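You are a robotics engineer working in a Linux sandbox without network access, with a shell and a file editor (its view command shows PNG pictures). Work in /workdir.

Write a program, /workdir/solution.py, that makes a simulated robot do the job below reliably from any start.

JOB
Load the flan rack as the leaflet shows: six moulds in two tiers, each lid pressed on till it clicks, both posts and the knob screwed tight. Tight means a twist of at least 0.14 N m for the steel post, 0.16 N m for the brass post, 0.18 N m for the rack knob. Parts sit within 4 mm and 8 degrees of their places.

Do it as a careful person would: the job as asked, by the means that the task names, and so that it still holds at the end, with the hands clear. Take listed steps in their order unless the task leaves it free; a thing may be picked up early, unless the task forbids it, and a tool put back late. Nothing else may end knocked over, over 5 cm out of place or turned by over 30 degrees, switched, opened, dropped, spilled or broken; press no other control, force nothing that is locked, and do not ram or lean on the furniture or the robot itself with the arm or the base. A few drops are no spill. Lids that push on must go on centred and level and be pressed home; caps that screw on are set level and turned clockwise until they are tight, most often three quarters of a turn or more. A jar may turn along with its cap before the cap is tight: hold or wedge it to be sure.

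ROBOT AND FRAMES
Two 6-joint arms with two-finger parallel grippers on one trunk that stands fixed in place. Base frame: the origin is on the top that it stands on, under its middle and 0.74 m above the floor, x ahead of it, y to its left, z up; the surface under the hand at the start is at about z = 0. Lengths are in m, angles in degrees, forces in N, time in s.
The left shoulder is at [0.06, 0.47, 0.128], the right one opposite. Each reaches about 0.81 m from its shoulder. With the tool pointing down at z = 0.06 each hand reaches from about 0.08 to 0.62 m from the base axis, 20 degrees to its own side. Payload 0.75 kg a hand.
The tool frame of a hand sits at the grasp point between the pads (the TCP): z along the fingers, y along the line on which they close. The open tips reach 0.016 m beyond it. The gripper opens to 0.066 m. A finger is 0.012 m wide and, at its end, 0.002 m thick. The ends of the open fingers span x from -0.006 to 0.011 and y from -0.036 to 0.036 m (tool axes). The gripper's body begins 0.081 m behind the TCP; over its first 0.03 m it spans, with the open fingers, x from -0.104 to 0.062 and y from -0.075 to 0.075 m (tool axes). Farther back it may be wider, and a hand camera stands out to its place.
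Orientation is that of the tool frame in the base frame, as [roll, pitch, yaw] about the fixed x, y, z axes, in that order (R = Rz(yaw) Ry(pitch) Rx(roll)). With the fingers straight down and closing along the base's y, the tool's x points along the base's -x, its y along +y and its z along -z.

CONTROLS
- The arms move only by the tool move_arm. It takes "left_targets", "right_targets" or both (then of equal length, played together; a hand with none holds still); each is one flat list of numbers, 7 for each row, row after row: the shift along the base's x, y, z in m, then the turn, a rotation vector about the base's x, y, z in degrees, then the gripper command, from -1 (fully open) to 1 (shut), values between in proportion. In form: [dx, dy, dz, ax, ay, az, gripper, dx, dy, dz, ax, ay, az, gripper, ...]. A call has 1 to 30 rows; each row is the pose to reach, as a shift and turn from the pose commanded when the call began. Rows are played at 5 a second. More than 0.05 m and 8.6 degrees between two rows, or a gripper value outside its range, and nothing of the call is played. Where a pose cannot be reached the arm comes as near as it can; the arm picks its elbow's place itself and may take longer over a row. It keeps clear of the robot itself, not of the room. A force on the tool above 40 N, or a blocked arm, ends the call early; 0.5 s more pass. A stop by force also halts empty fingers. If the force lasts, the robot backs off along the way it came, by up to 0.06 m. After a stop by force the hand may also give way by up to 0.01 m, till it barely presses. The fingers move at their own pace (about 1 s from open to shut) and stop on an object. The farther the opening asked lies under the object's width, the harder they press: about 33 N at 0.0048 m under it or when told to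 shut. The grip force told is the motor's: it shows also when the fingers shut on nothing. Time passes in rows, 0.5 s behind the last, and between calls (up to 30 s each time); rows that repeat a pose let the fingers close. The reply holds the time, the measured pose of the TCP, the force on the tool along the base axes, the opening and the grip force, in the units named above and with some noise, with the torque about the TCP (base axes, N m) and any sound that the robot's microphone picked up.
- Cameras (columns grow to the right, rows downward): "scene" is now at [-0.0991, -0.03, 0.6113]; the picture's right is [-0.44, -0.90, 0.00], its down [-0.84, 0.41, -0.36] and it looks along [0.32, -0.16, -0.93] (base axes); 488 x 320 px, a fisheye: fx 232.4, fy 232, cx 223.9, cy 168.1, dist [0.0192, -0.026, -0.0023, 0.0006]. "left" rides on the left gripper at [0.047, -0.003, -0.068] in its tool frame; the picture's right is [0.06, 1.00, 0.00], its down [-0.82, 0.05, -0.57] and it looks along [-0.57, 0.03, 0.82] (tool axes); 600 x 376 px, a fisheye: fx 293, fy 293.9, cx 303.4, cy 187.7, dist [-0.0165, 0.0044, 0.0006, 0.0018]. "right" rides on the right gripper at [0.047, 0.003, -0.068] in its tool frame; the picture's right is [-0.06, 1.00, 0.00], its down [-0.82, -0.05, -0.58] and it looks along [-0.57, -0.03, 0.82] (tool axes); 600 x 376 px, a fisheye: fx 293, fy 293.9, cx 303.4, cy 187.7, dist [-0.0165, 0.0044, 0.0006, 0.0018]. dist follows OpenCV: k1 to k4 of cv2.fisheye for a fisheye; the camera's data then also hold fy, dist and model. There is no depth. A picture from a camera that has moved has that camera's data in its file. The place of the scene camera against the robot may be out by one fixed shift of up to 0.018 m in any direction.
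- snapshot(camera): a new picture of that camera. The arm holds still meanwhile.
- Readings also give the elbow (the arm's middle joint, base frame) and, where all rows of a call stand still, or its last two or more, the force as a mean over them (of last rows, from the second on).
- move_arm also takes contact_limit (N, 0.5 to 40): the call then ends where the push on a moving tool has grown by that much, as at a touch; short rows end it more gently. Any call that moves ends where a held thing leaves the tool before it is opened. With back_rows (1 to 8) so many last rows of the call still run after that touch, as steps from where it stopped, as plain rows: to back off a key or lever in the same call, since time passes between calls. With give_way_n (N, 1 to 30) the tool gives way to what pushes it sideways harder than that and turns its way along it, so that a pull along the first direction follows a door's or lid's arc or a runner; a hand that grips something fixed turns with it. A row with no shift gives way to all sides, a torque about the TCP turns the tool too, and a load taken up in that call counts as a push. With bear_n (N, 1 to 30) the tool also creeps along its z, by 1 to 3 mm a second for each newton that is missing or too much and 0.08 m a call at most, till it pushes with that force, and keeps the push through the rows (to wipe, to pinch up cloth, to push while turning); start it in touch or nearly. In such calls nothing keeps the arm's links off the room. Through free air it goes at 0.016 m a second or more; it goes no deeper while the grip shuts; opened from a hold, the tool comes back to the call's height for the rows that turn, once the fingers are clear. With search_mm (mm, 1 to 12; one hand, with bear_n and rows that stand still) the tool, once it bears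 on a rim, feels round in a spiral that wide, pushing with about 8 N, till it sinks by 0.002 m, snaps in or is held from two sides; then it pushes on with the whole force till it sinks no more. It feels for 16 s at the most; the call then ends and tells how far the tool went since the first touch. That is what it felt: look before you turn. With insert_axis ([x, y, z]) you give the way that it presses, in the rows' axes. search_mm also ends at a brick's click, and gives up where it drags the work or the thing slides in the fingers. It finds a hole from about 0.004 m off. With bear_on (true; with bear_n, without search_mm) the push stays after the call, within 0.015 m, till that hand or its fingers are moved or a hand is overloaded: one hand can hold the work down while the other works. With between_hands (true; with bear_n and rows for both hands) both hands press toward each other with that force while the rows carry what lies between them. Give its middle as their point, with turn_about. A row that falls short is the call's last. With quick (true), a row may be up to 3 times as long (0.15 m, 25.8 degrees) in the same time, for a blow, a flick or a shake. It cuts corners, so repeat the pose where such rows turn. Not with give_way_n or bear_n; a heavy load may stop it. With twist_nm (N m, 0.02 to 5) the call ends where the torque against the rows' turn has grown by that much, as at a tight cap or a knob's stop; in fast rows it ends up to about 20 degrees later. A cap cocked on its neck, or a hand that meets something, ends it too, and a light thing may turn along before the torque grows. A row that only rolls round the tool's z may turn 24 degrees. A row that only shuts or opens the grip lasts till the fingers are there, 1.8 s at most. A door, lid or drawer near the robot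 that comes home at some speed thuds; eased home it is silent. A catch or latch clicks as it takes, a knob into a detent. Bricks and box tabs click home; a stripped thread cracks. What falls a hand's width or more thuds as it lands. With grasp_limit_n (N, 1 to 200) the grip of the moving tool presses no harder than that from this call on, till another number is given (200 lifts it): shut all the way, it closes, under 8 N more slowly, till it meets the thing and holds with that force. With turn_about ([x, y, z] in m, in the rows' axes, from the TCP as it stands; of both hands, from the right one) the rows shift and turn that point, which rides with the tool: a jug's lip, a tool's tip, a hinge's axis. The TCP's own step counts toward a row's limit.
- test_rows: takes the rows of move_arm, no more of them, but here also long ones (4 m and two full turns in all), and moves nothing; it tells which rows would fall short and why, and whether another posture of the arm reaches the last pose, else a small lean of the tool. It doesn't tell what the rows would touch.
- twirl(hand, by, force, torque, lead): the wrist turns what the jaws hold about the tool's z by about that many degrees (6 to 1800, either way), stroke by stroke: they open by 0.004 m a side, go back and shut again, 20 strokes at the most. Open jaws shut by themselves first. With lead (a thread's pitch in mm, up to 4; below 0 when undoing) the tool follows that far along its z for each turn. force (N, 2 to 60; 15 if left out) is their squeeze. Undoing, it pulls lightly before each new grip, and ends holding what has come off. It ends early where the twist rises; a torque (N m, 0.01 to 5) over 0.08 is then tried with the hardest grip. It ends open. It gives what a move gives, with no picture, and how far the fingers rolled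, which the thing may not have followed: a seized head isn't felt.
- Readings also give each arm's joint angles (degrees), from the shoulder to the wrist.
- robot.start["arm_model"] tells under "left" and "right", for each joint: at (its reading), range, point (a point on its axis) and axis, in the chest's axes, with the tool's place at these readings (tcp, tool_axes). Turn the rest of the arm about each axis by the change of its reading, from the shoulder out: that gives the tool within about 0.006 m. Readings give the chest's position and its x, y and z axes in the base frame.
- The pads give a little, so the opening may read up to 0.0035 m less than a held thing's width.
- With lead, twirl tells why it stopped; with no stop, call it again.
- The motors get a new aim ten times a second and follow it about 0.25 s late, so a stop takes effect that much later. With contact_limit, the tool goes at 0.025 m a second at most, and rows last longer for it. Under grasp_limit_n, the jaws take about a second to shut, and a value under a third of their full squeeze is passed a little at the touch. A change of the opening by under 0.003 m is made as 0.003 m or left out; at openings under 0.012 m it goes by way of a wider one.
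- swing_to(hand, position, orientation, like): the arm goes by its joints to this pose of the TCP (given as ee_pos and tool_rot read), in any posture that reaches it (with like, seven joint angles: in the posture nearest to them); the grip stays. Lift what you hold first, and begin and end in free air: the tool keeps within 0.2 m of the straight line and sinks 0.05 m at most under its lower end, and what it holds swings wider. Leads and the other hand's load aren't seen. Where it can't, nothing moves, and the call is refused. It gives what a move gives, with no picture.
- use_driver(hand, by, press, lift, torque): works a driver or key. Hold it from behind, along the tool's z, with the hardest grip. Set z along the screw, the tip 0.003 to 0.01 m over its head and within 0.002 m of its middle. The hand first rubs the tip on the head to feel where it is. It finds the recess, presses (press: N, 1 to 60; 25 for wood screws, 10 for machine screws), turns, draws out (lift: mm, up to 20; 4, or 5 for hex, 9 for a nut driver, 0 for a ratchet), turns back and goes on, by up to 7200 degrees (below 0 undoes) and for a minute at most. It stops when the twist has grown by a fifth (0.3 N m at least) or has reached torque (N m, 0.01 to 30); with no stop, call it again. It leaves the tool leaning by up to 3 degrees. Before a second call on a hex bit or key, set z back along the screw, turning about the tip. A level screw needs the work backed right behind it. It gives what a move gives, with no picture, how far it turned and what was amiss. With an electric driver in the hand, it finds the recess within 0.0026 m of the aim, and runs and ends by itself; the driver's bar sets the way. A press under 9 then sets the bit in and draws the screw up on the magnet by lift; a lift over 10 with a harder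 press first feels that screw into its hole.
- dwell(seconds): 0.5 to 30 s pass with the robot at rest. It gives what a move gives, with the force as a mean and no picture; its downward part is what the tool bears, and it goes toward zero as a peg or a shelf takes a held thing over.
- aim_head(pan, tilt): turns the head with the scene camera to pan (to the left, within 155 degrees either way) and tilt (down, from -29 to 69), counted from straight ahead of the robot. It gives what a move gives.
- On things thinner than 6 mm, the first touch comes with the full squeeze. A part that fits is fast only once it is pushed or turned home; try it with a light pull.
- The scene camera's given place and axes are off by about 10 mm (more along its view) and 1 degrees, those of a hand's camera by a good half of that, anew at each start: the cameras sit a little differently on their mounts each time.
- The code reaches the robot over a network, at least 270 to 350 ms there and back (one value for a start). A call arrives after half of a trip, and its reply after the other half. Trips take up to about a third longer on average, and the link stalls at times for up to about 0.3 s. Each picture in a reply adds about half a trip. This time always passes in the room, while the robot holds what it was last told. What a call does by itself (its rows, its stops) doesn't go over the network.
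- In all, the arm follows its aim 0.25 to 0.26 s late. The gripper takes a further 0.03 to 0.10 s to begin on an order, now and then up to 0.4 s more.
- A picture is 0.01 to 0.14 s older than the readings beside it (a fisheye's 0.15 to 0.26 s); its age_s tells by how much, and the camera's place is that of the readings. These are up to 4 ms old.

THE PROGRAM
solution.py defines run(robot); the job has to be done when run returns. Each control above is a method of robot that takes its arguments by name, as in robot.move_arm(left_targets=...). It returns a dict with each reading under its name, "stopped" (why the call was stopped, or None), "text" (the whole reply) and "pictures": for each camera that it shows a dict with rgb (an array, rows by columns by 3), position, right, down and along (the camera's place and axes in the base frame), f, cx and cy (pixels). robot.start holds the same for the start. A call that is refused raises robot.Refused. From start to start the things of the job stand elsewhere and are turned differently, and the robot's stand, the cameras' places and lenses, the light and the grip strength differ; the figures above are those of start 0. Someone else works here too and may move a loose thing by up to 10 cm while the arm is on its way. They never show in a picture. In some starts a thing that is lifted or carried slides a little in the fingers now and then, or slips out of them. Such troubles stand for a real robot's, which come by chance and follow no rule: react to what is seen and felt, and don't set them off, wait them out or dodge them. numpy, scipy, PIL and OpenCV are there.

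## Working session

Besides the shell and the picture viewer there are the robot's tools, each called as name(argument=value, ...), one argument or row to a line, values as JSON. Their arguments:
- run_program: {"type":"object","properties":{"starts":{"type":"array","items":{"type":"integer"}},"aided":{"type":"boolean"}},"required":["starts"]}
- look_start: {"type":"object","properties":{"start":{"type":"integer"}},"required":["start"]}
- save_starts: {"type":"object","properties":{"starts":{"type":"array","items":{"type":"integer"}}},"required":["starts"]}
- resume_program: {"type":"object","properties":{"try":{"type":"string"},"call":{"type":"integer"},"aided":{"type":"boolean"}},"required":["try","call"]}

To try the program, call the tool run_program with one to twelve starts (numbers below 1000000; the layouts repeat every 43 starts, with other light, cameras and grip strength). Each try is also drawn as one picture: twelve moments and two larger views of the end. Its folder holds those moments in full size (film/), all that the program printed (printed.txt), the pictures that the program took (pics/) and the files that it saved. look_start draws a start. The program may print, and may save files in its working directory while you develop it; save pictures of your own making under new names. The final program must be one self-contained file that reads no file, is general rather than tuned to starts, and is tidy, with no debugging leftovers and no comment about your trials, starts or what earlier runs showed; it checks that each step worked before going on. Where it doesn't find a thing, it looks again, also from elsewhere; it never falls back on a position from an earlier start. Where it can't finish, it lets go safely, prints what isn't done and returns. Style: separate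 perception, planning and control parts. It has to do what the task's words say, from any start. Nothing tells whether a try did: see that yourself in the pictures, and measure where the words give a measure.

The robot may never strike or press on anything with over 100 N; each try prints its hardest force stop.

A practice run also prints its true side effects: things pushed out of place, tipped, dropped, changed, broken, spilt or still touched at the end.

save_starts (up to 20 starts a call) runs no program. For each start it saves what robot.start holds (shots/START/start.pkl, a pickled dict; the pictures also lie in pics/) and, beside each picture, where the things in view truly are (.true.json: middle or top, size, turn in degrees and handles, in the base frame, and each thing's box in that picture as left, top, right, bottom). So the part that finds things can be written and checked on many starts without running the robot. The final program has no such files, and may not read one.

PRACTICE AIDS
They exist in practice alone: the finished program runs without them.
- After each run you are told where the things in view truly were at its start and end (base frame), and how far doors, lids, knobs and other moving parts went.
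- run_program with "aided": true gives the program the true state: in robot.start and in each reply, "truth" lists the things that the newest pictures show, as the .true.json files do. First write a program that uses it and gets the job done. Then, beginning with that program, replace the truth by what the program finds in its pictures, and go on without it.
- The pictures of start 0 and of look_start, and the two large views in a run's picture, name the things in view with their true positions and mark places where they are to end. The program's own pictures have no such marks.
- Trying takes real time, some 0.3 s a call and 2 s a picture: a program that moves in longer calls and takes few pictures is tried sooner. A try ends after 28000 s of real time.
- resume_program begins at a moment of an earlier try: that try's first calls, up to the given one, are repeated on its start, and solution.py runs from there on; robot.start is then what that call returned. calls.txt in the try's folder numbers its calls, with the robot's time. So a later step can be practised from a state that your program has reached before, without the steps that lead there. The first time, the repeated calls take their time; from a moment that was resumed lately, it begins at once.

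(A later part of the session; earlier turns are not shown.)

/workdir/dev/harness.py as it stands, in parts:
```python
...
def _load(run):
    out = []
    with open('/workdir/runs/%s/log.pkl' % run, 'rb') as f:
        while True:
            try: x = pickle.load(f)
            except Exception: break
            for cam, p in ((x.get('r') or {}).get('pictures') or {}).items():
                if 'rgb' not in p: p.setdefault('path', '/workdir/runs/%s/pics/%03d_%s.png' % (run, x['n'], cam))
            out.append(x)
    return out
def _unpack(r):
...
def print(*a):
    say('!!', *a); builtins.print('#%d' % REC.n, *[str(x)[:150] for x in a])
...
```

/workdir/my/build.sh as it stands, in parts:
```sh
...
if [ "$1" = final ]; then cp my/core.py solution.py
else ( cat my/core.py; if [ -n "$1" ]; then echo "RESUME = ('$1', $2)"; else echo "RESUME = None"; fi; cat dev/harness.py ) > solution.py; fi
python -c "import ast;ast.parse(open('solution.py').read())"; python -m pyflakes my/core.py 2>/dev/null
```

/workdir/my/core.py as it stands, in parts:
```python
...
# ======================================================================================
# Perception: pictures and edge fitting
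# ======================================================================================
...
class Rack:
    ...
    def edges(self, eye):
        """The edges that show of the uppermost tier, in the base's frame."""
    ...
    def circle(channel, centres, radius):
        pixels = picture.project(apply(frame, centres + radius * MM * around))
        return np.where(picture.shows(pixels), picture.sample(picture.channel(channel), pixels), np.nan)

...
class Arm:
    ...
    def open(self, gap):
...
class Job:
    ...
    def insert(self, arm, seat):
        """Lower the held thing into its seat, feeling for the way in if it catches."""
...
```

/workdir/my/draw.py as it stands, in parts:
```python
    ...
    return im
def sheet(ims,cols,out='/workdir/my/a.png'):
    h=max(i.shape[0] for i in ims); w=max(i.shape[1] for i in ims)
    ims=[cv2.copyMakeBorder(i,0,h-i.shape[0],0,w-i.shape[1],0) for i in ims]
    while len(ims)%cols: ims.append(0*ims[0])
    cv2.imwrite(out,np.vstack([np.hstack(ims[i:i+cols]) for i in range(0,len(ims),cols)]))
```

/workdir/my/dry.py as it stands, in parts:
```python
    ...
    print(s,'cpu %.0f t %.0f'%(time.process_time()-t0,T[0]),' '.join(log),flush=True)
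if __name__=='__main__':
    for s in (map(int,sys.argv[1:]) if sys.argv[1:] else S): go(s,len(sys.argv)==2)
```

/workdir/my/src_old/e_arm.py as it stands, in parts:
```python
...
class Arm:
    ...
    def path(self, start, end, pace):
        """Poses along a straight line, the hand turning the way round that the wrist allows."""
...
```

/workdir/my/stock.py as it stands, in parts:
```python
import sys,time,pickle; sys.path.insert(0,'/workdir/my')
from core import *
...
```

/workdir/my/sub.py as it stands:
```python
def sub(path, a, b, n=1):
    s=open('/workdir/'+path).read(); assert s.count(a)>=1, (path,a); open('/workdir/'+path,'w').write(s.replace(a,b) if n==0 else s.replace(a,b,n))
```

```bash
cd /workdir && ls runs | tail -5 && sed -n 1,140p runs/010_start5/trace.txt | cut -c1-210
```

```text
009_start9
010_start0
010_start3
010_start5
010_start7
#2 === t 2 cpu 1 put on a mould 17
#53   stock cover [ 410. -420.    6.]; shelf [ 376.  288.    6.]; mould [ 468.  104.    6.]; mould [ 386.  132.    6.]; mould [ 298.  104.    6.]; mould [ 230.  342.    6.]; mould [ 232.  256.    6.]; mould [ 1
#53 === t 111 cpu 18 put on a mould 17
#53   choose left mould at [ 232.  256.    6.] lean 0 yaw -50 cost 0 spot None seat [303.3 -16.   14.5]
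#55      sight mould shot 55 sup 0.66 72 d [-1.4  1.1  0.7] [-0.1 -0.2  0. ]
#57      sight mould shot 57 sup 0.58 64 d [-0.  -0.1 -0.3] [-0.2 -0.1  0. ]
#58      settle [-0.5 -0.1 -0.2] elbow 129 bias [-0.2  0.3 -0.4  0.1  0.3 -0.3]
#59      settle [ 0.6  0.6 -0.7] elbow 131 bias [-0.2  0.1 -0.3 -0.   0.1 -0.3]
#61      shut gap 50.40 N 14.80
#62   took left mould at [ 230.6  253.     6.5] lean 0 yaw -50 cost 0 true [ 234.  250.] z 29.0 tilt 0 yaw -90.0
#64      sight_held mould shot 64 sup 0.75 57 d [ 0.7 -1.6 -1.2] [ 0.2  0.1  0. ]
#64      sight_rack rack shot 64 sup 0.88 128 d [-0.3 -1.2 -0.8] [-0.  -0.1  0.8]
#69      settle [ 0.1 -0.1  3.6] elbow 55 bias [ 0.   0.2 -0.7 -0.   0.1  0.2]
#70   inserted [ 0.8 -1.5  0.4] []
#75      sight_rack rack shot 75 sup 0.84 187 d [ 0.1  0.1  0.5] [ 0.2  0.2 -0.5]
#75      sight mould shot 75 sup 0.61 67 d [-1.   0.8  1.1] [ 0.1  0.2  0. ]
#75   placed true [303. -20.] z 14.0 tilt 0 yaw -101.0 r 55.8 ang -0.6 dyaw -9.0 base [273. -67.] -92.0
#75 === t 160 cpu 19 put on a mould 16
#75   choose left mould at [ 164.  138.    0.] lean 0 yaw -70 cost 0 spot [ 152.   36.] seat [ 299.6 -114.    14. ]
#77      sight mould shot 77 sup 0.55 59 d [ 0.2  2.  -1.5] [-0.1  0.2 -0. ]
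#79      sight mould shot 79 sup 0.61 68 d [-1.4  1.   2.6] [-0.1 -0.3  0. ]
#80      settle [-0.4 -0.3  0.9] elbow 115 bias [ 0.1  0.  -0.1  0.  -0.1  0. ]
#81      settle [ 0.2 -0.2 -1.1] elbow 116 bias [ 0.1 -0.2 -0.1  0.   0.1  0. ]
#83      shut gap 50.70 N 14.20
#84   took left mould at [ 162.8  139.     1.1] lean 0 yaw -70 cost 0 true [ 165.  135.] z 22.0 tilt 0 yaw -113.0
#86      sight_held mould shot 86 sup 0.74 56 d [ 0.2 -1.6 -1.6] [ 0.4 -0.   0. ]
#91   choose right mould at [ 152.   36.    0.] lean 0 yaw 80 cost 0 spot None seat [ 299.6 -114.    14. ]
#94      sight mould shot 94 sup 0.50 54 d [ 0.2  0.7  0.5] [-0.1 -0.1  0. ]
#96      sight mould shot 96 sup 0.63 71 d [ 0.2 -1.4  1.1] [ 0.2 -0.1 -0. ]
#101      settle [-0.5 -0.3 -1.3] elbow 67 bias [-0.  -0.1  0.2 -0.1 -0.1  0. ]
#102      settle [-0.9  0.2  0.8] elbow 69 bias [-0.1  0.   0.  -0.2  0.1  0. ]
#104      shut gap 51.30 N 13.20
#105   took right mould at [ 152.4   39.3    1.5] lean 0 yaw 80 cost 0 true [ 152.   35.] z 18.0 tilt 0 yaw -123.0
#107      sight_held mould shot 107 sup 0.53 43 d [ 0.3  0.6 -0.5] [ 1.5 -0.6 -0. ]
#107      sight_rack rack shot 107 sup 0.76 134 d [-0.   0.6 -0.3] [ 0.2  0.2 -0.6]
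#111      settle [ 0.3  0.7 -0.1] elbow 94 bias [ 0.2  0.1 -0.   0.2 -0.  -0.1]
#112   inserted [-0.3  1.  -0.3] []
#117      sight_rack rack shot 117 sup 0.65 180 d [ 0.6 -0.1  0.2] [-0.1  0.1 -0.2]
#117      sight mould shot 117 sup 0.56 60 d [-0.7  0.   1.6] [-0.6 -0.3  0. ]
#117   placed true [ 299. -117.] z 14.0 tilt 0 yaw -145.0 r 56.4 ang -0.5 dyaw -53.0 base [273. -67.] -92.0
#117 === t 237 cpu 22 put on a mould 15
#117   choose left mould at [ 230.  342.    6.] lean 0 yaw -40 cost 0 spot None seat [218.  -61.5  14.5]
#120      sight mould shot 120 sup 0.71 77 d [ 0.   0.7  0.6] [-0.4 -0.2 -0. ]
#122      sight mould shot 122 sup 0.58 64 d [ 0.2 -0.2 -0.4] [-0.4 -0.1  0. ]
#124      settle [-0.1 -0.3 -0.1] elbow 141 bias [ 0.  -0.1 -0.3  0.2  0.5 -0.1]
#125      settle [ 0.6  0.6  0.8] elbow 143 bias [ 0.  -0.2 -0.   0.2 -0.  -0.1]
#127      shut gap 50.80 N 14.90
#128   took left mould at [ 230.2  342.5    6.1] lean 0 yaw -40 cost 0 true [ 235.  339.] z 30.0 tilt 1 yaw -90.0
#130      sight_held mould shot 130 sup 0.69 54 d [ 0.4 -1.4 -1. ] [ 0.1 -0.4 -0. ]
#130      sight_rack rack shot 130 sup 0.54 117 d [-1.3 -0.7  0.4] [ 0.5  0.1  0.6]
#133      settle [-0.5  0.2 -1.1] elbow 46 bias [ 0.2 -0.4  0.5 -0.  -0.1 -0.1]
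#134   inserted [-0.4  1.  -0.7] []
#139      sight_rack rack shot 139 sup 0.51 150 d [-0.1  0.3  0.4] [ 0.1 -0.9  0.3]
#139      sight mould shot 139 sup 0.52 56 d [-0.8  2.6  0.9] [ 2.  2.  0.]
#139   placed true [217. -65.] z 14.0 tilt 0 yaw -123.0 r 56.0 ang -0.0 dyaw -31.0 base [273. -67.] -92.0
#139 === t 277 cpu 23 put on a lid 14
#139   choose right lid at [ 236. -388.    6.] lean 0 yaw 20 cost 78 spot None seat [300.5 -16.7  52.5]
#142      sight lid shot 142 sup 0.78 78 d [ 1.6  0.8  0.2] [-0.  -0.1 -0. ]
#144      sight lid shot 144 sup 0.62 52 d [-0.   0.4  0.6] [-0.2  0.1 -0. ]
#145      settle [ 0.6 -0.1  0.5] elbow 147 bias [ 0.2 -0.5  0.1  0.   0.1  0.2]
#146      settle [-0.1  0.5 -0.2] elbow 149 bias [ 0.2 -0.6  0.1  0.   0.2  0. ]
#148      shut gap 16.50 N 21.90
#149   took right lid at [ 235.6 -386.8    6.8] lean 0 yaw 30 cost 78 true [ 234. -389.] z 29.0 tilt 0 yaw -90.0
#151      sight_held lid shot 151 sup 0.58 35 d [-0.1 -0.3 -1. ] [ 0.6 -1.   0. ]
#151      sight_rack rack shot 151 sup 0.88 46 d [ 1.8  1.3 -1.3] [-0.9  1.   2.1]
#156      settle [ 0.2 -1.3 -1.2] elbow 62 bias [ 0.1 -0.1  0.2 -0.1  0.1  0. ]
#158      press 14 {} z 75.50
#159      > move_arm heard: snap
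#159      press 22 {} z 74.50
#159   inserted [ 2.5 -1.  -1.8] ['snap']
#164      sight_rack rack shot 164 sup 0.80 51 d [-0.1 -0.2  0.1] [-0.1 -0.1  0.3]
#164      sight lid shot 164 sup 0.72 61 d [ 2.6 -1.6 -0.7] [ 0.2 -0.8 -0. ]
#164 !! Trouble: the lid does not sit in its place.
#194      sight_rack rack shot 194 sup 0.49 221 d [-1.4  0.2  0.8] [ 0.7 -0.8 -1.4]
#194      sight_rack rack shot 194 sup 0.49 222 d [-1.4  0.1  0.9] [ 0.7 -0.9 -1.4]
#194      sight_rack rack shot 177 sup 0.46 216 d [-0.6 -0.7  1.1] [ 0.2 -0.7 -0.7]
#194      sight_rack rack shot 177 sup 0.45 210 d [-0.6 -0.6  1.2] [ 0.3 -0.5 -1. ]
#194      sight_rack rack shot 186 sup 0.50 255 d [-0.8 -2.9  0.1] [ 0.1 -1.1 -1.4]
#194      sight_rack rack shot 186 sup 0.50 256 d [-0.8 -3.   0.2] [ 0.1 -1.1 -1.5]
#194   stock lid [304. -15.  49.]; cover [ 412. -420.    6.]; shelf [ 378.  292.    6.]; mould [ 470.  104.    6.]; mould [ 386.  134.    6.]; mould [ 298.  102.    6.]; lid [ 472. -236.    6.]; lid [ 388. -238
#194 === t 383 cpu 36 put on a lid 14
#194   choose right lid at [303.6 -15.2  49.4] lean 0 yaw 61 cost 184 spot None seat [300.5 -17.3  50.9]
#196      sight lid shot 196 sup 0.72 55 d [ 0.1 -0.1 -0.1] [ 0.5  0.1  0. ]
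#198      sight lid shot 198 sup 0.76 54 d [-0.3 -0.1  0.7] [-0.4 -0.3 -0. ]
#202      settle [-0.3  0.1 -0.2] elbow 65 bias [-0.1 -0.1 -0.2  0.1  0.  -0. ]
#205      settle [ 0.3  0.6 -0.7] elbow 66 bias [-0.1  0.   0.1 -0.  -0.  -0. ]
#207      shut gap 15.90 N 24.40
#208   took right lid at [303.4 -15.3  50. ] lean 0 yaw 61 cost 185 true [303. -20.] z 70.0 tilt 1 yaw -49.0 r 55.8 ang -0.6 dyaw 43.0 base [273. -67.] -92.0
#210      sight_held lid shot 210 sup 0.66 39 d [ 0.1  0.3 -0. ] [ 0.8 -0.1 -0. ]
#210      sight_rack rack shot 210 sup 0.73 44 d [ 0.2  2.2  0.2] [ 0.5  0.6 -0.3]
#212      settle [-0.6  0.1  1. ] elbow 65 bias [-0.1  0.1  0.2  0.   0.  -0. ]
#214      press 14 {} z 74.74
#215      press 22 {} z 74.55
#216      press 30 {} z 74.56
#216 !! Trouble: the lid does not click.
#220      sight_held lid shot 220 sup 0.60 36 d [-0.2 -0.3 -0.1] [-1.2  0.2  0. ]
#256      sight_rack rack shot 241 sup 0.50 258 d [-0.7  0.4 -0.3] [ 0.1  0.4  0.8]
#256      sight_rack rack shot 241 sup 0.51 261 d [-0.6  0.3 -0.5] [-0.1  0.7  0.6]
#256      sight_rack rack shot 256 sup 0.55 185 d [-1.9  0.8  1.8] [ 0.2  0.7  1.2]
#256      sight_rack rack shot 256 sup 0.60 200 d [-1.9  0.9  1.6] [ 0.2  0.7  1.1]
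#256      sight_rack rack shot 254 sup 0.57 164 d [-0.9 -0.8  1.7] [-1.  -0.9 -0. ]
#256      sight_rack rack shot 254 sup 0.46 132 d [-1.9 -0.4  7.1] [-0.5  0.6 -2.1]
#256   stock lid [303. -15.  50.]; cover [ 412. -420.    6.]; shelf [ 378.  288.    6.]; mould [ 386.  134.    6.]; mould [ 470.  104.    6.]; mould [ 300.  104.    6.]; lid [ 472. -236.    6.]; lid [ 386. -236
#256 === t 506 cpu 47 put on a lid 14
#256   choose left lid at [303.4 -15.3  50. ] lean 0 yaw -59 cost 160 spot None seat [301.  -15.   50.4]
#259      sight lid shot 259 sup 0.78 62 d [-0.8  2.1  0.2] [-0.6  0.7  0. ]
#261      sight lid shot 261 sup 0.65 42 d [ 0.1 -0.2  0.5] [-0.2  0.3 -0. ]
#262      settle [-0.5 -0.1  0.1] elbow 50 bias [ 0.   0.2 -0.  -0.   0.2  0. ]
#263      settle [-0.6  0.5 -0.7] elbow 53 bias [-0.   0.3 -0.3 -0.   0.3  0. ]
#265      shut gap 16.50 N 22.00
#266   took left lid at [302.7 -17.4  50.8] lean 0 yaw -59 cost 156 true [303. -20.] z 71.0 tilt 1 yaw -49.0 r 55.8 ang -0.6 dyaw 43.0 base [273. -67.] -92.0
#268      sight_held lid shot 268 sup 0.61 37 d [ 0.5 -0.5 -1.4] [ 0.2 -0.5 -0. ]
#268      sight_rack rack shot 268 sup 0.51 97 d [ 1.1 -1.4  1. ] [-0.1 -1.   0.5]
#269      settle [ 0.2 -0.  -1.1] elbow 52 bias [ 0.1 -0.4 -0.2 -0.2  0.  -0.2]
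#271      press 14 {} z 76.57
#272      press 22 {} z 75.46
#273      press 30 {} z 75.45
#273 !! Trouble: the lid does not click.
#277      sight_held lid shot 277 sup 0.77 46 d [-0.1  0.4  1.3] [ 1.5  0.7 -0. ]
#312      sight_rack rack shot 295 sup 0.45 206 d [-1.1  1.1  0.2] [-0.1  0.3 -0. ]
#312      sight_rack rack shot 295 sup 0.43 197 d [-1.1  1.6  1. ] [ 0.1  0.7 -0.7]
#312      sight_rack rack shot 310 sup 0.52 172 d [-1.1  0.6  1.2] [-0.6 -0.3 -1.3]
#312      sight_rack rack shot 310 sup 0.52 171 d [-1.1  0.5  1.3] [-0.7 -0.4 -1.3]
#312      sight_rack rack shot 287 sup 0.49 187 d [ 0.9  2.3 -1.1] [ 0.1  0.6 -1.2]
#312      sight_rack rack shot 287 sup 0.49 188 d [ 0.9  2.1 -1.2] [ 0.   0.6 -1.4]
#312   stock lid [303. -17.  51.]; cover [ 410. -420.    6.]; shelf [ 380.  290.    6.]; mould [ 386.  134.    6.]; mould [ 468.  104.    6.]; mould [ 298.  104.    6.]; lid [ 472. -236.    6.]; lid [ 388. -236
#312 === t 623 cpu 59 put on a lid 14
#312   choose left lid at [302.7 -17.4  50.8] lean 0 yaw -59 cost 143 spot None seat [303.3 -14.7  50.2]
#315      sight lid shot 315 sup 0.81 68 d [-1.2  1.3 -0.9] [-0.1  0.4 -0. ]
#317      sight lid shot 317 sup 0.58 42 d [-0.5  0.4  1.3] [ 0.9 -1.7 -0. ]
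#321      settle [-0.7  0.  -1.5] elbow 50 bias [ 0.  -0.1 -0.4  0.1  0.2 -0.1]
#322      settle [ 0.2 -0.   1.8] elbow 52 bias [ 0.   0.3 -0.6  0.1  0.4 -0.1]
#324      shut gap 16.50 N 22.30
#325   took left lid at [303.  -17.7  51.2] lean 0 yaw -59 cost 158 true [303. -20.] z 70.0 tilt 0 yaw -50.0 r 55.8 ang 0.4 dyaw 43.0 base [273. -67.] -93.0
#327      sight_held lid shot 327 sup 0.64 41 d [ 0.1 -0.3 -0.4] [-0.1  1.2  0. ]
#327      sight_rack rack shot 327 sup 0.49 91 d [-1.4 -1.9 -0.1] [-0.7  0.   2.6]
#328      settle [ 0.3 -0.  -0.3] elbow 54 bias [-0.  -0.3 -0.   0.1 -0.   0.2]
#330      press 14 {} z 78.50
#331      press 22 {} z 77.26
#332      press 30 {} z 75.56
```

```bash
cd /workdir && cat > my/v.py <<'E'
"""v.py RUN shots [cols zoom [x0,y0,x1,y1]] : pictures (turned upright) with the fitted edges."""
import sys,pickle,cv2,numpy as np
sys.path.insert(0,'/workdir/my')
def load(run):
    out=[]
    with open('/workdir/runs/%s/log.pkl'%run,'rb') as f:
        while True:
            try: x=pickle.load(f)
            except Exception: break
            for cam,p in ((x.get('r') or {}).get('pictures') or {}).items():
                if 'rgb' not in p: p.setdefault('path','/workdir/runs/%s/pics/%03d_%s.png'%(run,x['n'],cam))
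            out.append(x)
    return out,{l['n']:l for l in out if l['kind']=='call'}
def data_of(C,n):
    p=list(C[n]['r']['pictures'].values())[0]
    return dict(p,rgb=cv2.imread(p['path'])[...,::-1])
def sheet(ims,cols,out='/workdir/my/a.png'):
    h=max(i.shape[0] for i in ims); w=max(i.shape[1] for i in ims)
    ims=[cv2.copyMakeBorder(i,0,h-i.shape[0],0,w-i.shape[1],0) for i in ims]
    while len(ims)%cols: ims.append(0*ims[0])
    cv2.imwrite(out,np.vstack([np.hstack(ims[i:i+cols]) for i in range(0,len(ims),cols)]))
def draw(rgb,sets,label,zoom,box=None):
    x0,y0,x1,y1=box or (0,0,rgb.shape[1],rgb.shape[0])
    im=cv2.resize(np.ascontiguousarray(rgb[y0:y1,x0:x1,::-1]).astype(np.float32),None,fx=zoom,fy=zoom,interpolation=cv2.INTER_CUBIC).clip(0,255)
    im=(255*(im/255)**.8).astype(np.uint8)
    for px,col in zip(sets,[(255,255,0),(255,0,255),(0,255,0),(0,255,255)]*9):
        for u in (px-[x0,y0]+.5)*zoom-.5: cv2.circle(im,tuple(u.round().astype(int).clip(-9999,9999).tolist()),1,col,-1)
    im=np.ascontiguousarray(im[::-1,::-1]); cv2.putText(im,label,(4,16),0,.55,(0,255,255),2); return im
if __name__=='__main__':
    a=sys.argv; ims=[]; zoom=float(a[4]) if len(a)>4 else 1.1; box=tuple(map(int,a[5].split(','))) if len(a)>5 else None; logs={}
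    for item in a[2].split(','):
        run,n=(a[1]+item.split(':')[0],item.split(':')[1]) if ':' in item else (a[1],item)
        bare=n.endswith('b'); n=int(n.rstrip('b'))
        if run not in logs: logs[run]=load(run)
        L,C=logs[run]; F=[] if bare else [l for l in L if l['kind']=='fit' and l['shot']==n]
        ims.append(draw(data_of(C,n)['rgb'],[l['pixels'] for l in F],item+' '+' '.join('%.2f'%l['fit'][1] for l in F),zoom,box))
    sheet(ims,int(a[3]) if len(a)>3 else 3)
E
python my/v.py 010_start5 151,164,130,139 2 1.5; grep -n "!!" -B8 runs/010_start0/trace.txt | cut -c1-200 | sed -n 1,62p
```

```text
17-#78      shut gap 50.90 N 12.50
18-#79   took right mould at [157.2  38.1  -1.4] lean 0 yaw 80 cost 0 true [ 155.   41.] z 19.0 tilt 0 yaw 41.0
19-#81      sight_held mould shot 81 sup 0.80 61 d [-0.2  0.   0.6] [ 0.8 -0.8  0. ]
20-#81      sight_rack rack shot 81 sup 0.84 85 d [ 0.1  0.6  0.5] [ 0.   0.1 -0.1]
21-#86      settle [ 1.6  0.8  1.2] elbow 68 bias [-0.  -0.4  0.3  0.1 -0.   0. ]
22-#87   inserted [-0.7 -0.9  0.6] []
23-#92      sight_rack rack shot 92 sup 0.88 96 d [-0.1 -0.  -0.3] [-0.  -0.   0.1]
24-#92      sight mould shot 92 sup 0.47 50 d [-0.9  5.1 -5. ] [ 6.1  0.2  0. ]
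25:#92 !! Trouble: the mould does not sit in its place.
--
81-#200      shut gap 16.20 N 23.50
82-#201   took right lid at [ 270.6 -232.2    5.8] lean 0 yaw 50 cost 77 true [ 268. -231.] z 30.0 tilt 0 yaw 145.0
83-#203      sight_held lid shot 203 sup 0.74 46 d [-0.   0.3 -0.4] [ 0.6 -0.2 -0. ]
84-#203      sight_rack rack shot 203 sup 0.64 128 d [ 6.1  1.7 -1.3] [ 0.5 -0.2 -0. ]
85-#208      settle [-0.8 -1.1 -1.3] elbow 69 bias [ 0.1 -0.2  0.2  0.  -0.1 -0. ]
86-#210      press 14 {} z 80.20
87-#211      press 22 {} z 78.97
88-#212      press 30 {} z 78.89
89:#212 !! Trouble: the lid does not click.
--
313-#571        roll -108 twist -0.10 F [-3.6 -4.2 -1.5]
314-#572      sight brass post shot 572 sup 0.77 88 d [-0.8 -1.7 -0.5] [-0.1 -0.3  0. ]
315-#576      settle [-0.7  0.3  1.1] elbow 68 bias [ 0.1 -0.  -0.2  0.1 -0.   0. ]
316-#578      shut gap 17.90 N 33.40
317-#578    regrip h -2.14 N 30  | plate true [330. -63.] z 82.0 tilt 0 yaw -171.0 r 1.0 ang -10.0 dyaw -1.0 base [330. -64.] -170.0
318-#579        roll 54 twist 0.36 F [ 0.8  2.2 -1.7]
319-#580        roll 54 twist 0.25 F [-0.5 -3.7 -0.8]
320-#581      > move_arm stopped in row 3 (right hand): the held thing left the tool; the commanded pose is now the measured one
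321:#581 !! Trouble: the right arm was stopped: stopped in row 3 (right hand): the held thing left the tool; the commanded pose is now the measured one.
--
408-#751      shut gap 15.60 N 23.40
409-#752   took right lid at [ 386.3 -240.7    6.2] lean 0 yaw 40 cost 81 true [ 384. -239.] z 29.0 tilt 0 yaw -93.0
410-#754      sight_held lid shot 754 sup 0.62 37 d [-0.1  0.2  0.5] [-1.1 -0.7 -0. ]
411-#754      sight_rack rack shot 754 sup 0.59 150 d [-0.7  0.8  1.1] [ 0.2  0.4 -0.6]
412-#756      settle [ 0.  -0.3 -0.2] elbow 66 bias [-0.1 -0.3  0.  -0.  -0.   0.4]
413-#758      press 14 {} z 146.18
414-#759      press 22 {} z 146.35
415-#760      press 30 {} z 146.71
416:#760 !! Trouble: the lid does not click.
--
430-#812      shut gap 15.70 N 20.10
431-#813   took right lid at [ 388.3 -241.7    5.9] lean 0 yaw 30 cost 78 true [ 386. -241.] z 29.0 tilt 0 yaw -92.0
432-#815      sight_held lid shot 815 sup 0.68 41 d [-0.1  0.1  0.4] [-0.9 -1.1  0. ]
433-#815      sight_rack rack shot 815 sup 0.58 145 d [ 1.6  2.1 -0.2] [ 1.1 -0.3  0.6]
434-#818      settle [ 0.4 -0.5  0.2] elbow 65 bias [-0.2 -0.1  0.2  0.1 -0.1  0. ]
435-#820      press 14 {} z 146.35
436-#821      press 22 {} z 146.53
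437-#822      press 30 {} z 146.71
438:#822 !! Trouble: the lid does not click.
--
505-#941      shut gap 21.20 N 32.70
506-#942   took right cover at [ 408.7 -421.6    6.1] lean 0 yaw 9 cost 6 true [ 406. -423.] z 27.0 tilt 0 yaw -90.0
507-#944      sight_held cover shot 944 sup 0.65 82 d [-0.4 -0.  -0.3] [ 0.3  0.2 -0.1]
508-#947      settle [-0.3 -0.7  1.5] elbow 57 bias [ 0.1 -1.3 -0.4  0.1  0.2  0.1]
509-#949      > move_arm the right tool went since the first touch: [-0.0005, -0.0018, -0.001]
510-#949      press 8 {'search_mm': 4} z 173.31
511-#949   inserted [-0.5 -1.4 -1.2] []
512-#954      sight cover shot 954 sup 0.64 125 d [-0.2 -0.2 -0.4] [ -0.9  -0.  -11.8]
513:#954 !! Trouble: the cover does not sit in its place.
514-#984      sight_rack rack shot 982 sup 0.12 56 d [-0.8 -0.5 -1.4] [-0.2  0.2  0.7]
515-#984      sight_rack rack shot 982 sup 0.15 87 d [ 96.3 -99.   -0. ] [ -0.6   0.5 -29.5]
516-#984      sight_rack rack shot 976 sup 0.24 111 d [-0.8  0.2  0.8] [-0.5  0.8  0.3][ WARN:0@0.048] global loadsave.cpp:275 findDecoder imread_('/workdir/runs/010_start5/pics/151_right.png'): can't open/read file: check file path/integrity
Traceback (most recent call last):
  File "/workdir/my/v.py", line 36, in <module>
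    ims.append(draw(data_of(C,n)['rgb'],[l['pixels'] for l in F],item+' '+' '.join('%.2f'%l['fit'][1] for l in F),zoom,box))
                    ~~~~~~~^^^^^
  File "/workdir/my/v.py", line 16, in data_of
    return dict(p,rgb=cv2.imread(p['path'])[...,::-1])
                      ~~~~~~~~~~~~~~~~~~~~~^^^^^^^^^^
TypeError: 'NoneType' object is not subscriptable
```

View /workdir/my/a.png

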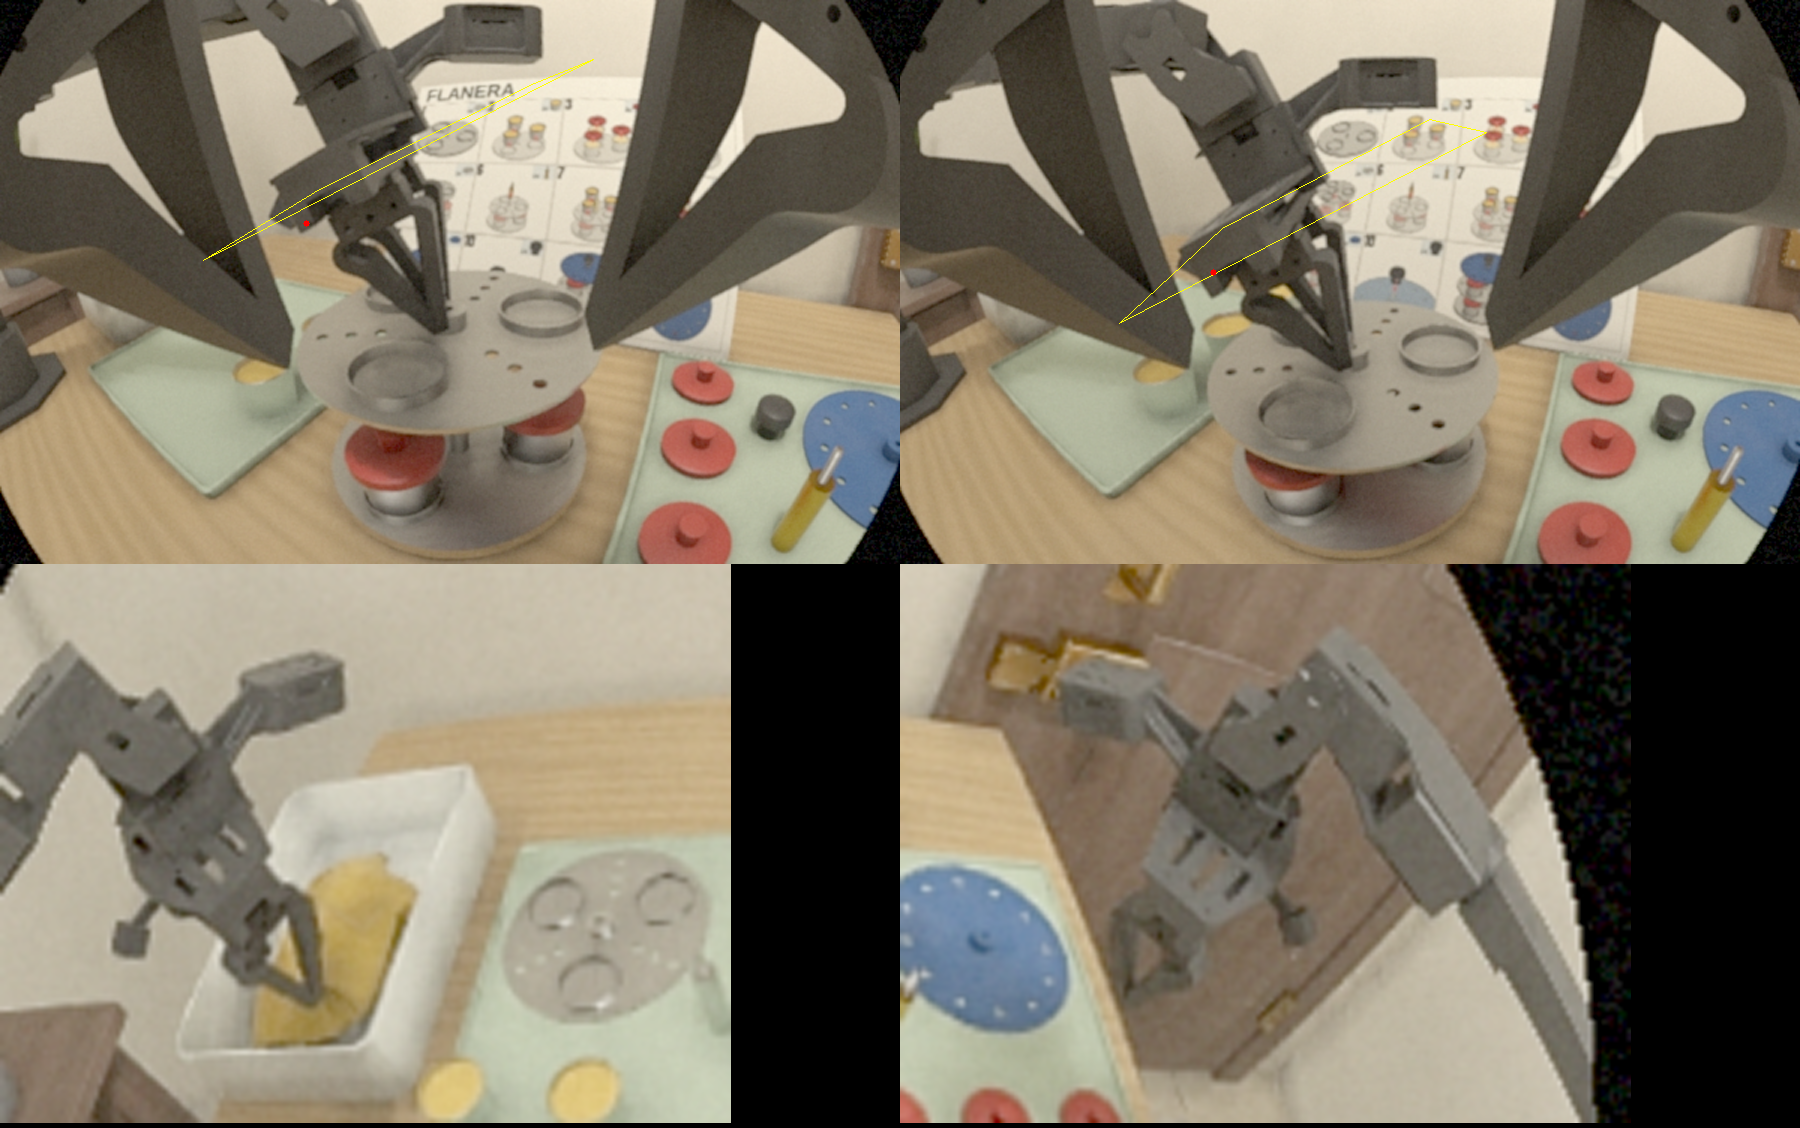

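```bash
cd /workdir && for r in runs/010_*; do echo $r $(ls $r/pics | grep png | wc -l) $(ls $r/pics | grep png | sort -n | sed -n '1p;4p;5p;$p') $(grep -c snapshot $r/calls.txt); done; ls runs/010_start5/pics | grep png | sort -n | tr '\n' ' '
```

```text
runs/010_start0 270 000_left.png 006_left.png 009_left.png 1170_right.png 267
runs/010_start3 131 000_left.png 006_left.png 009_left.png 532_right.png 128
runs/010_start5 136 000_left.png 006_left.png 009_left.png 513_left.png 133
runs/010_start7 163 000_left.png 006_left.png 009_left.png 696_right.png 160
000_left.png 000_right.png 000_scene.png 006_left.png 009_left.png 011_left.png 014_left.png 016_left.png 019_left.png 021_left.png 025_right.png 028_right.png 030_right.png 033_right.png 035_right.png 038_right.png 040_right.png 043_right.png 045_right.png 048_right.png 051_right.png 053_right.png 058_left.png 060_left.png 063_left.png 066_left.png 068_left.png 071_left.png 073_left.png 082_left.png 095_left.png 097_left.png 099_left.png 108_left.png 118_right.png 120_right.png 132_right.png 144_right.png 147_left.png 149_left.png 159_left.png 169_left.png 172_right.png 174_right.png 182_right.png 197_right.png 200_left.png 202_left.png 204_left.png 207_left.png 209_left.png 211_left.png 213_left.png 216_right.png 219_right.png 221_right.png 223_right.png 225_right.png 227_right.png 229_right.png 232_right.png 234_right.png 247_right.png 257_right.png 267_left.png 269_left.png 271_left.png 274_left.png 276_left.png 278_left.png 280_left.png 283_right.png 285_right.png 287_right.png 290_right.png 292_right.png 294_right.png 296_right.png 300_left.png 302_left.png 309_left.png 319_left.png 327_left.png 330_left.png 332_left.png 334_left.png 336_left.png 338_left.png 340_left.png 343_right.png 345_right.png 348_right.png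 350_right.png 352_right.png 354_right.png 356_right.png 360_left.png 362_left.png 372_left.png 382_left.png 390_left.png 392_left.png 394_left.png 396_left.png 398_left.png 401_left.png 403_left.png 406_right.png 408_right.png 410_right.png 412_right.png 414_right.png 416_right.png 418_right.png 422_left.png 424_left.png 436_left.png 446_left.png 454_left.png 456_left.png 458_left.png 460_left.png 462_left.png 464_left.png 466_left.png 470_right.png 472_right.png 474_right.png 476_right.png 478_right.png 480_right.png 482_right.png 485_left.png 488_left.png 500_left.png 513_left.png 
```

```bash
cd /workdir && sed -n 1,10p runs/010_start5/calls.txt; sed -n 52,100p runs/010_start5/calls.txt | tr '\n' ';'; python - <<'E'
import sys; sys.path.insert(0,'my')
from v import *
L,C=load('010_start5')
print()
print([(n,C[n]['name'][:4],C[n]['r'].get('t')) for n in range(50,90)])
print([n for n in C if C[n]['name']=='snapshot'][:30])
E
```

```text
1 0.9 s swing_to
2 2.0 s swing_to
3 5.1 s move_arm
4 9.4 s move_arm
5 9.7 s snapshot
6 12.6 s move_arm
7 13.0 s snapshot
8 16.1 s move_arm
9 16.4 s snapshot
10 19.3 s move_arm
52 111.4 s move_arm;53 111.7 s snapshot;54 127.2 s move_arm;55 127.5 s snapshot;56 129.5 s move_arm;57 129.9 s snapshot;58 131.4 s move_arm;59 133.5 s move_arm;60 134.6 s move_arm;61 136.8 s move_arm;62 138.9 s move_arm;63 142.8 s move_arm;64 143.2 s snapshot;65 145.4 s move_arm;66 146.7 s move_arm;67 148.0 s move_arm;68 149.3 s move_arm;69 150.5 s move_arm;70 153.4 s move_arm;71 154.5 s move_arm;72 156.0 s move_arm;73 158.0 s move_arm;74 160.3 s move_arm;75 160.7 s snapshot;76 165.6 s move_arm;77 166.0 s snapshot;78 168.5 s move_arm;79 168.9 s snapshot;80 170.4 s move_arm;81 172.5 s move_arm;82 173.6 s move_arm;83 175.8 s move_arm;84 177.9 s move_arm;85 180.6 s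 move_arm;86 181.0 s snapshot;87 183.4 s move_arm;88 185.7 s move_arm;89 186.8 s move_arm;90 188.3 s move_arm;91 190.3 s move_arm;92 195.1 s move_arm;93 200.2 s move_arm;94 200.6 s snapshot;95 202.5 s move_arm;96 202.9 s snapshot;97 204.4 s move_arm;98 205.7 s move_arm;99 207.0 s move_arm;100 208.2 s move_arm;
[(50, 'move', 106.3), (51, 'snap', None), (52, 'move', 111.4), (53, 'snap', None), (54, 'move', 127.2), (55, 'snap', None), (56, 'move', 129.5), (57, 'snap', None), (58, 'move', 131.4), (59, 'move', 133.5), (60, 'move', 134.6), (61, 'move', 136.8), (62, 'move', 138.9), (63, 'move', 142.8), (64, 'snap', None), (65, 'move', 145.4), (66, 'move', 146.7), (67, 'move', 148.0), (68, 'move', 149.3), (69, 'move', 150.5), (70, 'move', 153.4), (71, 'move', 154.5), (72, 'move', 156.0), (73, 'move', 158.0), (74, 'move', 160.3), (75, 'snap', None), (76, 'move', 165.6), (77, 'snap', None), (78, 'move', 168.5), (79, 'snap', None), (80, 'move', 170.4), (81, 'move', 172.5), (82, 'move', 173.6), (83, 'move', 175.8), (84, 'move', 177.9), (85, 'move', 180.6), (86, 'snap', None), (87, 'move', 183.4), (88, 'move', 185.7), (89, 'move', 186.8)]
[5, 7, 9, 11, 13, 15, 17, 20, 22, 24, 26, 28, 30, 32, 34, 36, 38, 40, 42, 45, 47, 49, 51, 53, 55, 57, 64, 75, 77, 79]
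```

```bash
cd /workdir && python - <<'E'
import sys; sys.path.insert(0,'my')
from sub import sub
new='''    files = sorted((f for f in os.listdir('/workdir/runs/%s/pics' % run) if f.endswith('.png') and not f.startswith('000')), key=lambda f: int(f.split('_')[0]))
    shots = [p for x in out if x['kind'] == 'call' for p in ((x.get('r') or {}).get('pictures') or {}).values() if 'path' not in p]
    for p, f in zip(shots[::-1], files[::-1]): p['path'] = '/workdir/runs/%s/pics/%s' % (run, f)
'''
sub('dev/harness.py','''            for cam, p in ((x.get('r') or {}).get('pictures') or {}).items():
                if 'rgb' not in p: p.setdefault('path', '/workdir/runs/%s/pics/%03d_%s.png' % (run, x['n'], cam))
            out.append(x)
''','            out.append(x)\n'+new)
sub('my/v.py','''            for cam,p in ((x.get('r') or {}).get('pictures') or {}).items():
                if 'rgb' not in p: p.setdefault('path','/workdir/runs/%s/pics/%03d_%s.png'%(run,x['n'],cam))
            out.append(x)
''','            out.append(x)\n'+new)
sub('my/v.py','import sys,pickle,cv2,','import os,sys,pickle,cv2,')
E
python my/v.py 010_start 5:151,5:164,0:92,0:203 2 1.5
```

```text
(no output)
```

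View /workdir/my/a.png

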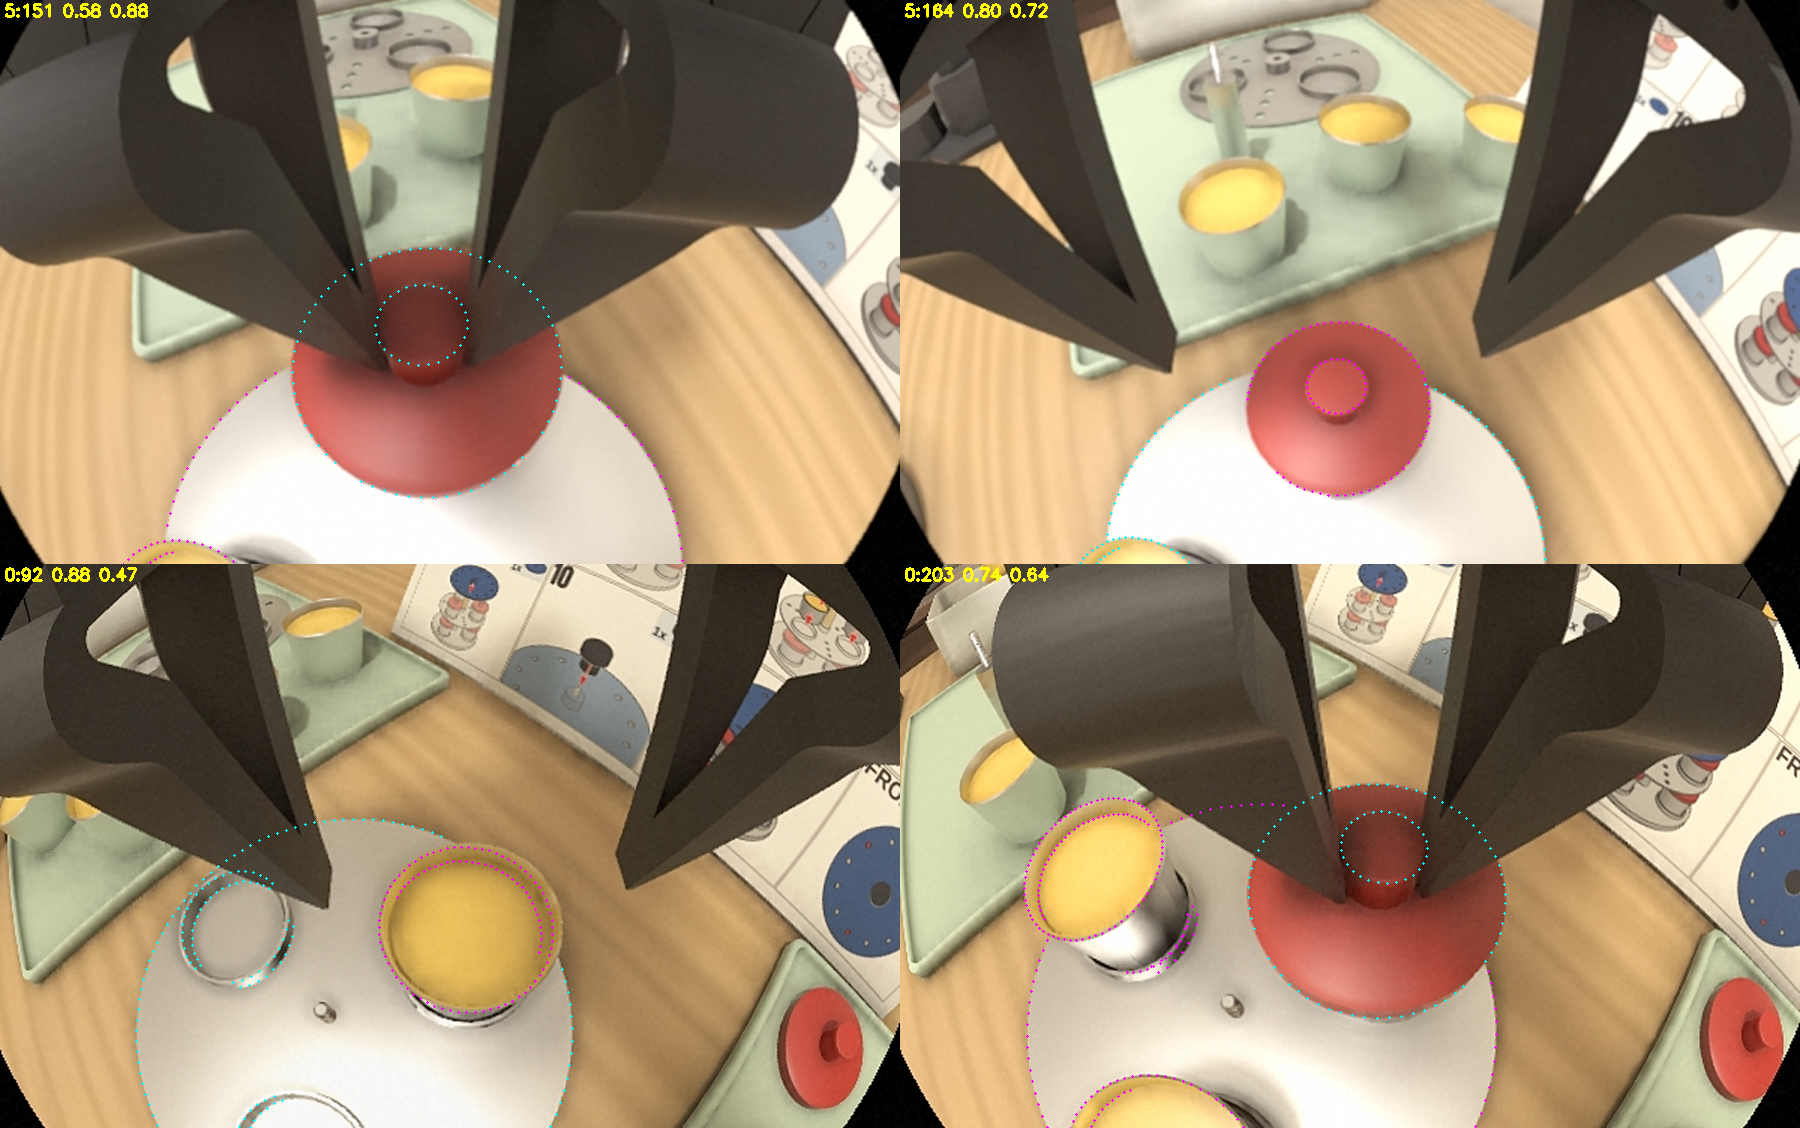

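```bash
cd /workdir && cat > my/lids.py <<'E'
import sys,re; sys.path.insert(0,'/workdir/my')
from v import *
np.set_printoptions(precision=1,suppress=True,linewidth=200)
for run in sys.argv[1:]:
    L,C=load(run)
    for n,l in C.items():
        kw=l['kw']
        if kw.get('bear_n')==14:
            side='left' if 'left_targets' in kw else 'right'; o=[]
            for m in range(n-2,n+3):
                if m>n and 'bear_n' not in C[m]['kw']: break
                r=C[m]['r']; p=np.array(r[side+'_ee_pos']); T=r['truth']
                lid=min([t for t in T if t['name']=='mould lid'],key=lambda t:np.linalg.norm(t['centre']-p))
                ms=[t for t in T if t['name']=='flan mould']
                if not ms: o.append('?'); continue
                mo=min(ms,key=lambda t:np.linalg.norm(t['centre']-p+[0,0,.03]))
                d=(np.array(lid['centre'])-mo['centre'])*1000
                o.append('(%d %d z%d t%d/%d F%.0f%s)'%(round(d[0]),round(d[1]),round((lid['foot_top_z'][0]-mo['foot_top_z'][0])*1000),lid['tilt'],mo['tilt'],r[side+'_contact_force'][2],' SNAP' if r.get('heard') else ''))
            print(run[4:],n,side[0],'z%.0f'%(p[2]*1000),*o)
E
python my/lids.py 010_start0 010_start3 010_start5 010_start7
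```

```text
start0 210 r z79 (-4 0 z45 t1/0 F-0) (-4 0 z41 t1/0 F9) (-4 1 z39 t4/0 F13) (-4 1 z36 t6/1 F24) (-4 1 z36 t6/1 F32)
start0 267 r z76 (-1 -1 z46 t0/0 F-1) (-1 -1 z42 t1/2 F7) (1 0 z38 t0/0 F15) (0 0 z37 t1/0 F24 SNAP)
start0 291 r z76 (-3 0 z42 t1/0 F-1) (-1 0 z42 t1/1 F3) (0 0 z37 t1/1 F18 SNAP)
start0 315 r z75 (-1 0 z45 t1/0 F-4) (0 0 z38 t0/0 F6) (0 0 z37 t0/0 F15 SNAP)
start0 758 r z147 (0 -1 z43 t2/0 F-2) (1 0 z38 t2/0 F4) (0 0 z37 t2/0 F17) (1 0 z37 t3/0 F25) (1 -1 z37 t4/1 F33)
start0 820 r z147 (0 0 z44 t2/0 F-3) (0 0 z38 t2/0 F6) (1 0 z37 t2/0 F16) (0 0 z37 t3/1 F26) (0 -1 z37 t4/1 F34)
start0 882 r z146 (-1 -1 z44 t1/0 F-4) (0 0 z38 t1/0 F6) (0 0 z38 t2/0 F15) (0 0 z37 t1/1 F26 SNAP)
start0 903 r z146 (-1 -1 z46 t1/0 F2) (0 -1 z42 t0/2 F8) (1 0 z38 t1/0 F16) (0 -1 z37 t1/1 F27 SNAP)
start0 924 r z146 (0 -1 z46 t1/0 F-3) (0 0 z38 t1/0 F6) (0 0 z37 t1/0 F17 SNAP)
start3 163 r z80 (1 2 z46 t1/0 F-3) (3 3 z35 t7/0 F10) (3 3 z35 t7/0 F16) (2 3 z36 t7/0 F25) (2 3 z36 t7/0 F34)
start3 225 r z82 (1 1 z46 t0/0 F0) (1 2 z42 t0/0 F6) (2 2 z42 t1/0 F16) (2 3 z41 t2/0 F24) (4 4 z41 t2/0 F33)
start3 285 r z81 (1 0 z46 t1/0 F-3) (1 1 z42 t1/0 F5) (1 2 z42 t1/0 F16) (2 2 z42 t1/0 F25) (3 3 z42 t1/0 F33)
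start3 345 r z77 (-1 0 z45 t0/0 F-4) (0 2 z43 t1/0 F3) (1 1 z37 t2/1 F16) (0 1 z37 t1/1 F25 SNAP)
start3 372 r z81 (0 1 z46 t1/0 F1) (2 1 z41 t1/0 F9) (2 2 z42 t1/1 F16) (2 2 z42 t1/1 F24) (3 2 z42 t1/1 F33)
start3 433 r z75 (0 1 z46 t1/0 F-2) (-1 1 z41 t1/1 F8) (-1 0 z41 t1/2 F16) (0 0 z37 t0/0 F23 SNAP)
start3 455 r z81 (-2 -2 z47 t2/0 F-2) (-3 -1 z43 t1/2 F9) (-2 -1 z41 t1/1 F15) (-1 -1 z42 t2/6 F26) (-1 -1 z41 t3/5 F33)
start5 158 r z76 (-1 1 z44 t2/0 F-4) (-1 2 z39 t3/0 F9) (0 1 z37 t2/1 F16) (1 0 z37 t1/1 F25 SNAP)
start5 214 r z76 (0 1 z37 t0/0 F2) (0 0 z37 t1/0 F2) (0 0 z37 t0/0 F15) (0 1 z37 t0/0 F23) (0 0 z37 t0/0 F32)
start5 271 l z76 (0 0 z38 t1/1 F-1) (0 0 z37 t0/0 F1) (0 0 z37 t0/0 F14) (0 1 z37 t1/1 F24) (0 1 z37 t1/1 F32)
start5 330 l z76 (0 0 z37 t1/1 F0) (1 -2 z38 t4/4 F8) (0 0 z37 t0/0 F14) (0 0 z37 t0/0 F21) (0 0 z37 t0/0 F32)
start5 391 l z76 (0 0 z37 t0/0 F0) (0 0 z37 t1/1 F2) (-1 1 z37 t2/2 F14) (-1 1 z37 t2/2 F22) (0 1 z37 t2/2 F32)
start5 456 l z77 (0 0 z37 t0/0 F-1) (0 0 z38 t1/1 F-0) (0 1 z37 t1/1 F15) (0 0 z37 t1/1 F22) (0 1 z36 t2/2 F31)
start7 143 r z81 (-1 4 z47 t1/0 F-2) (0 3 z42 t1/0 F6) (-1 3 z40 t2/0 F16) (-1 4 z40 t2/0 F23) (0 4 z40 t2/0 F30)
start7 204 r z76 (-1 1 z45 t1/0 F-2) (1 1 z38 t1/0 F3) (0 1 z38 t1/0 F15) (0 0 z37 t1/0 F24 SNAP)
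start7 229 r z76 (0 -1 z44 t0/0 F-4) (0 0 z38 t1/0 F3) (0 0 z37 t1/0 F15 SNAP)
start7 255 r z77 (2 1 z44 t8/0 F-1) (1 2 z35 t8/0 F4) (0 1 z36 t3/2 F14 SNAP)
```

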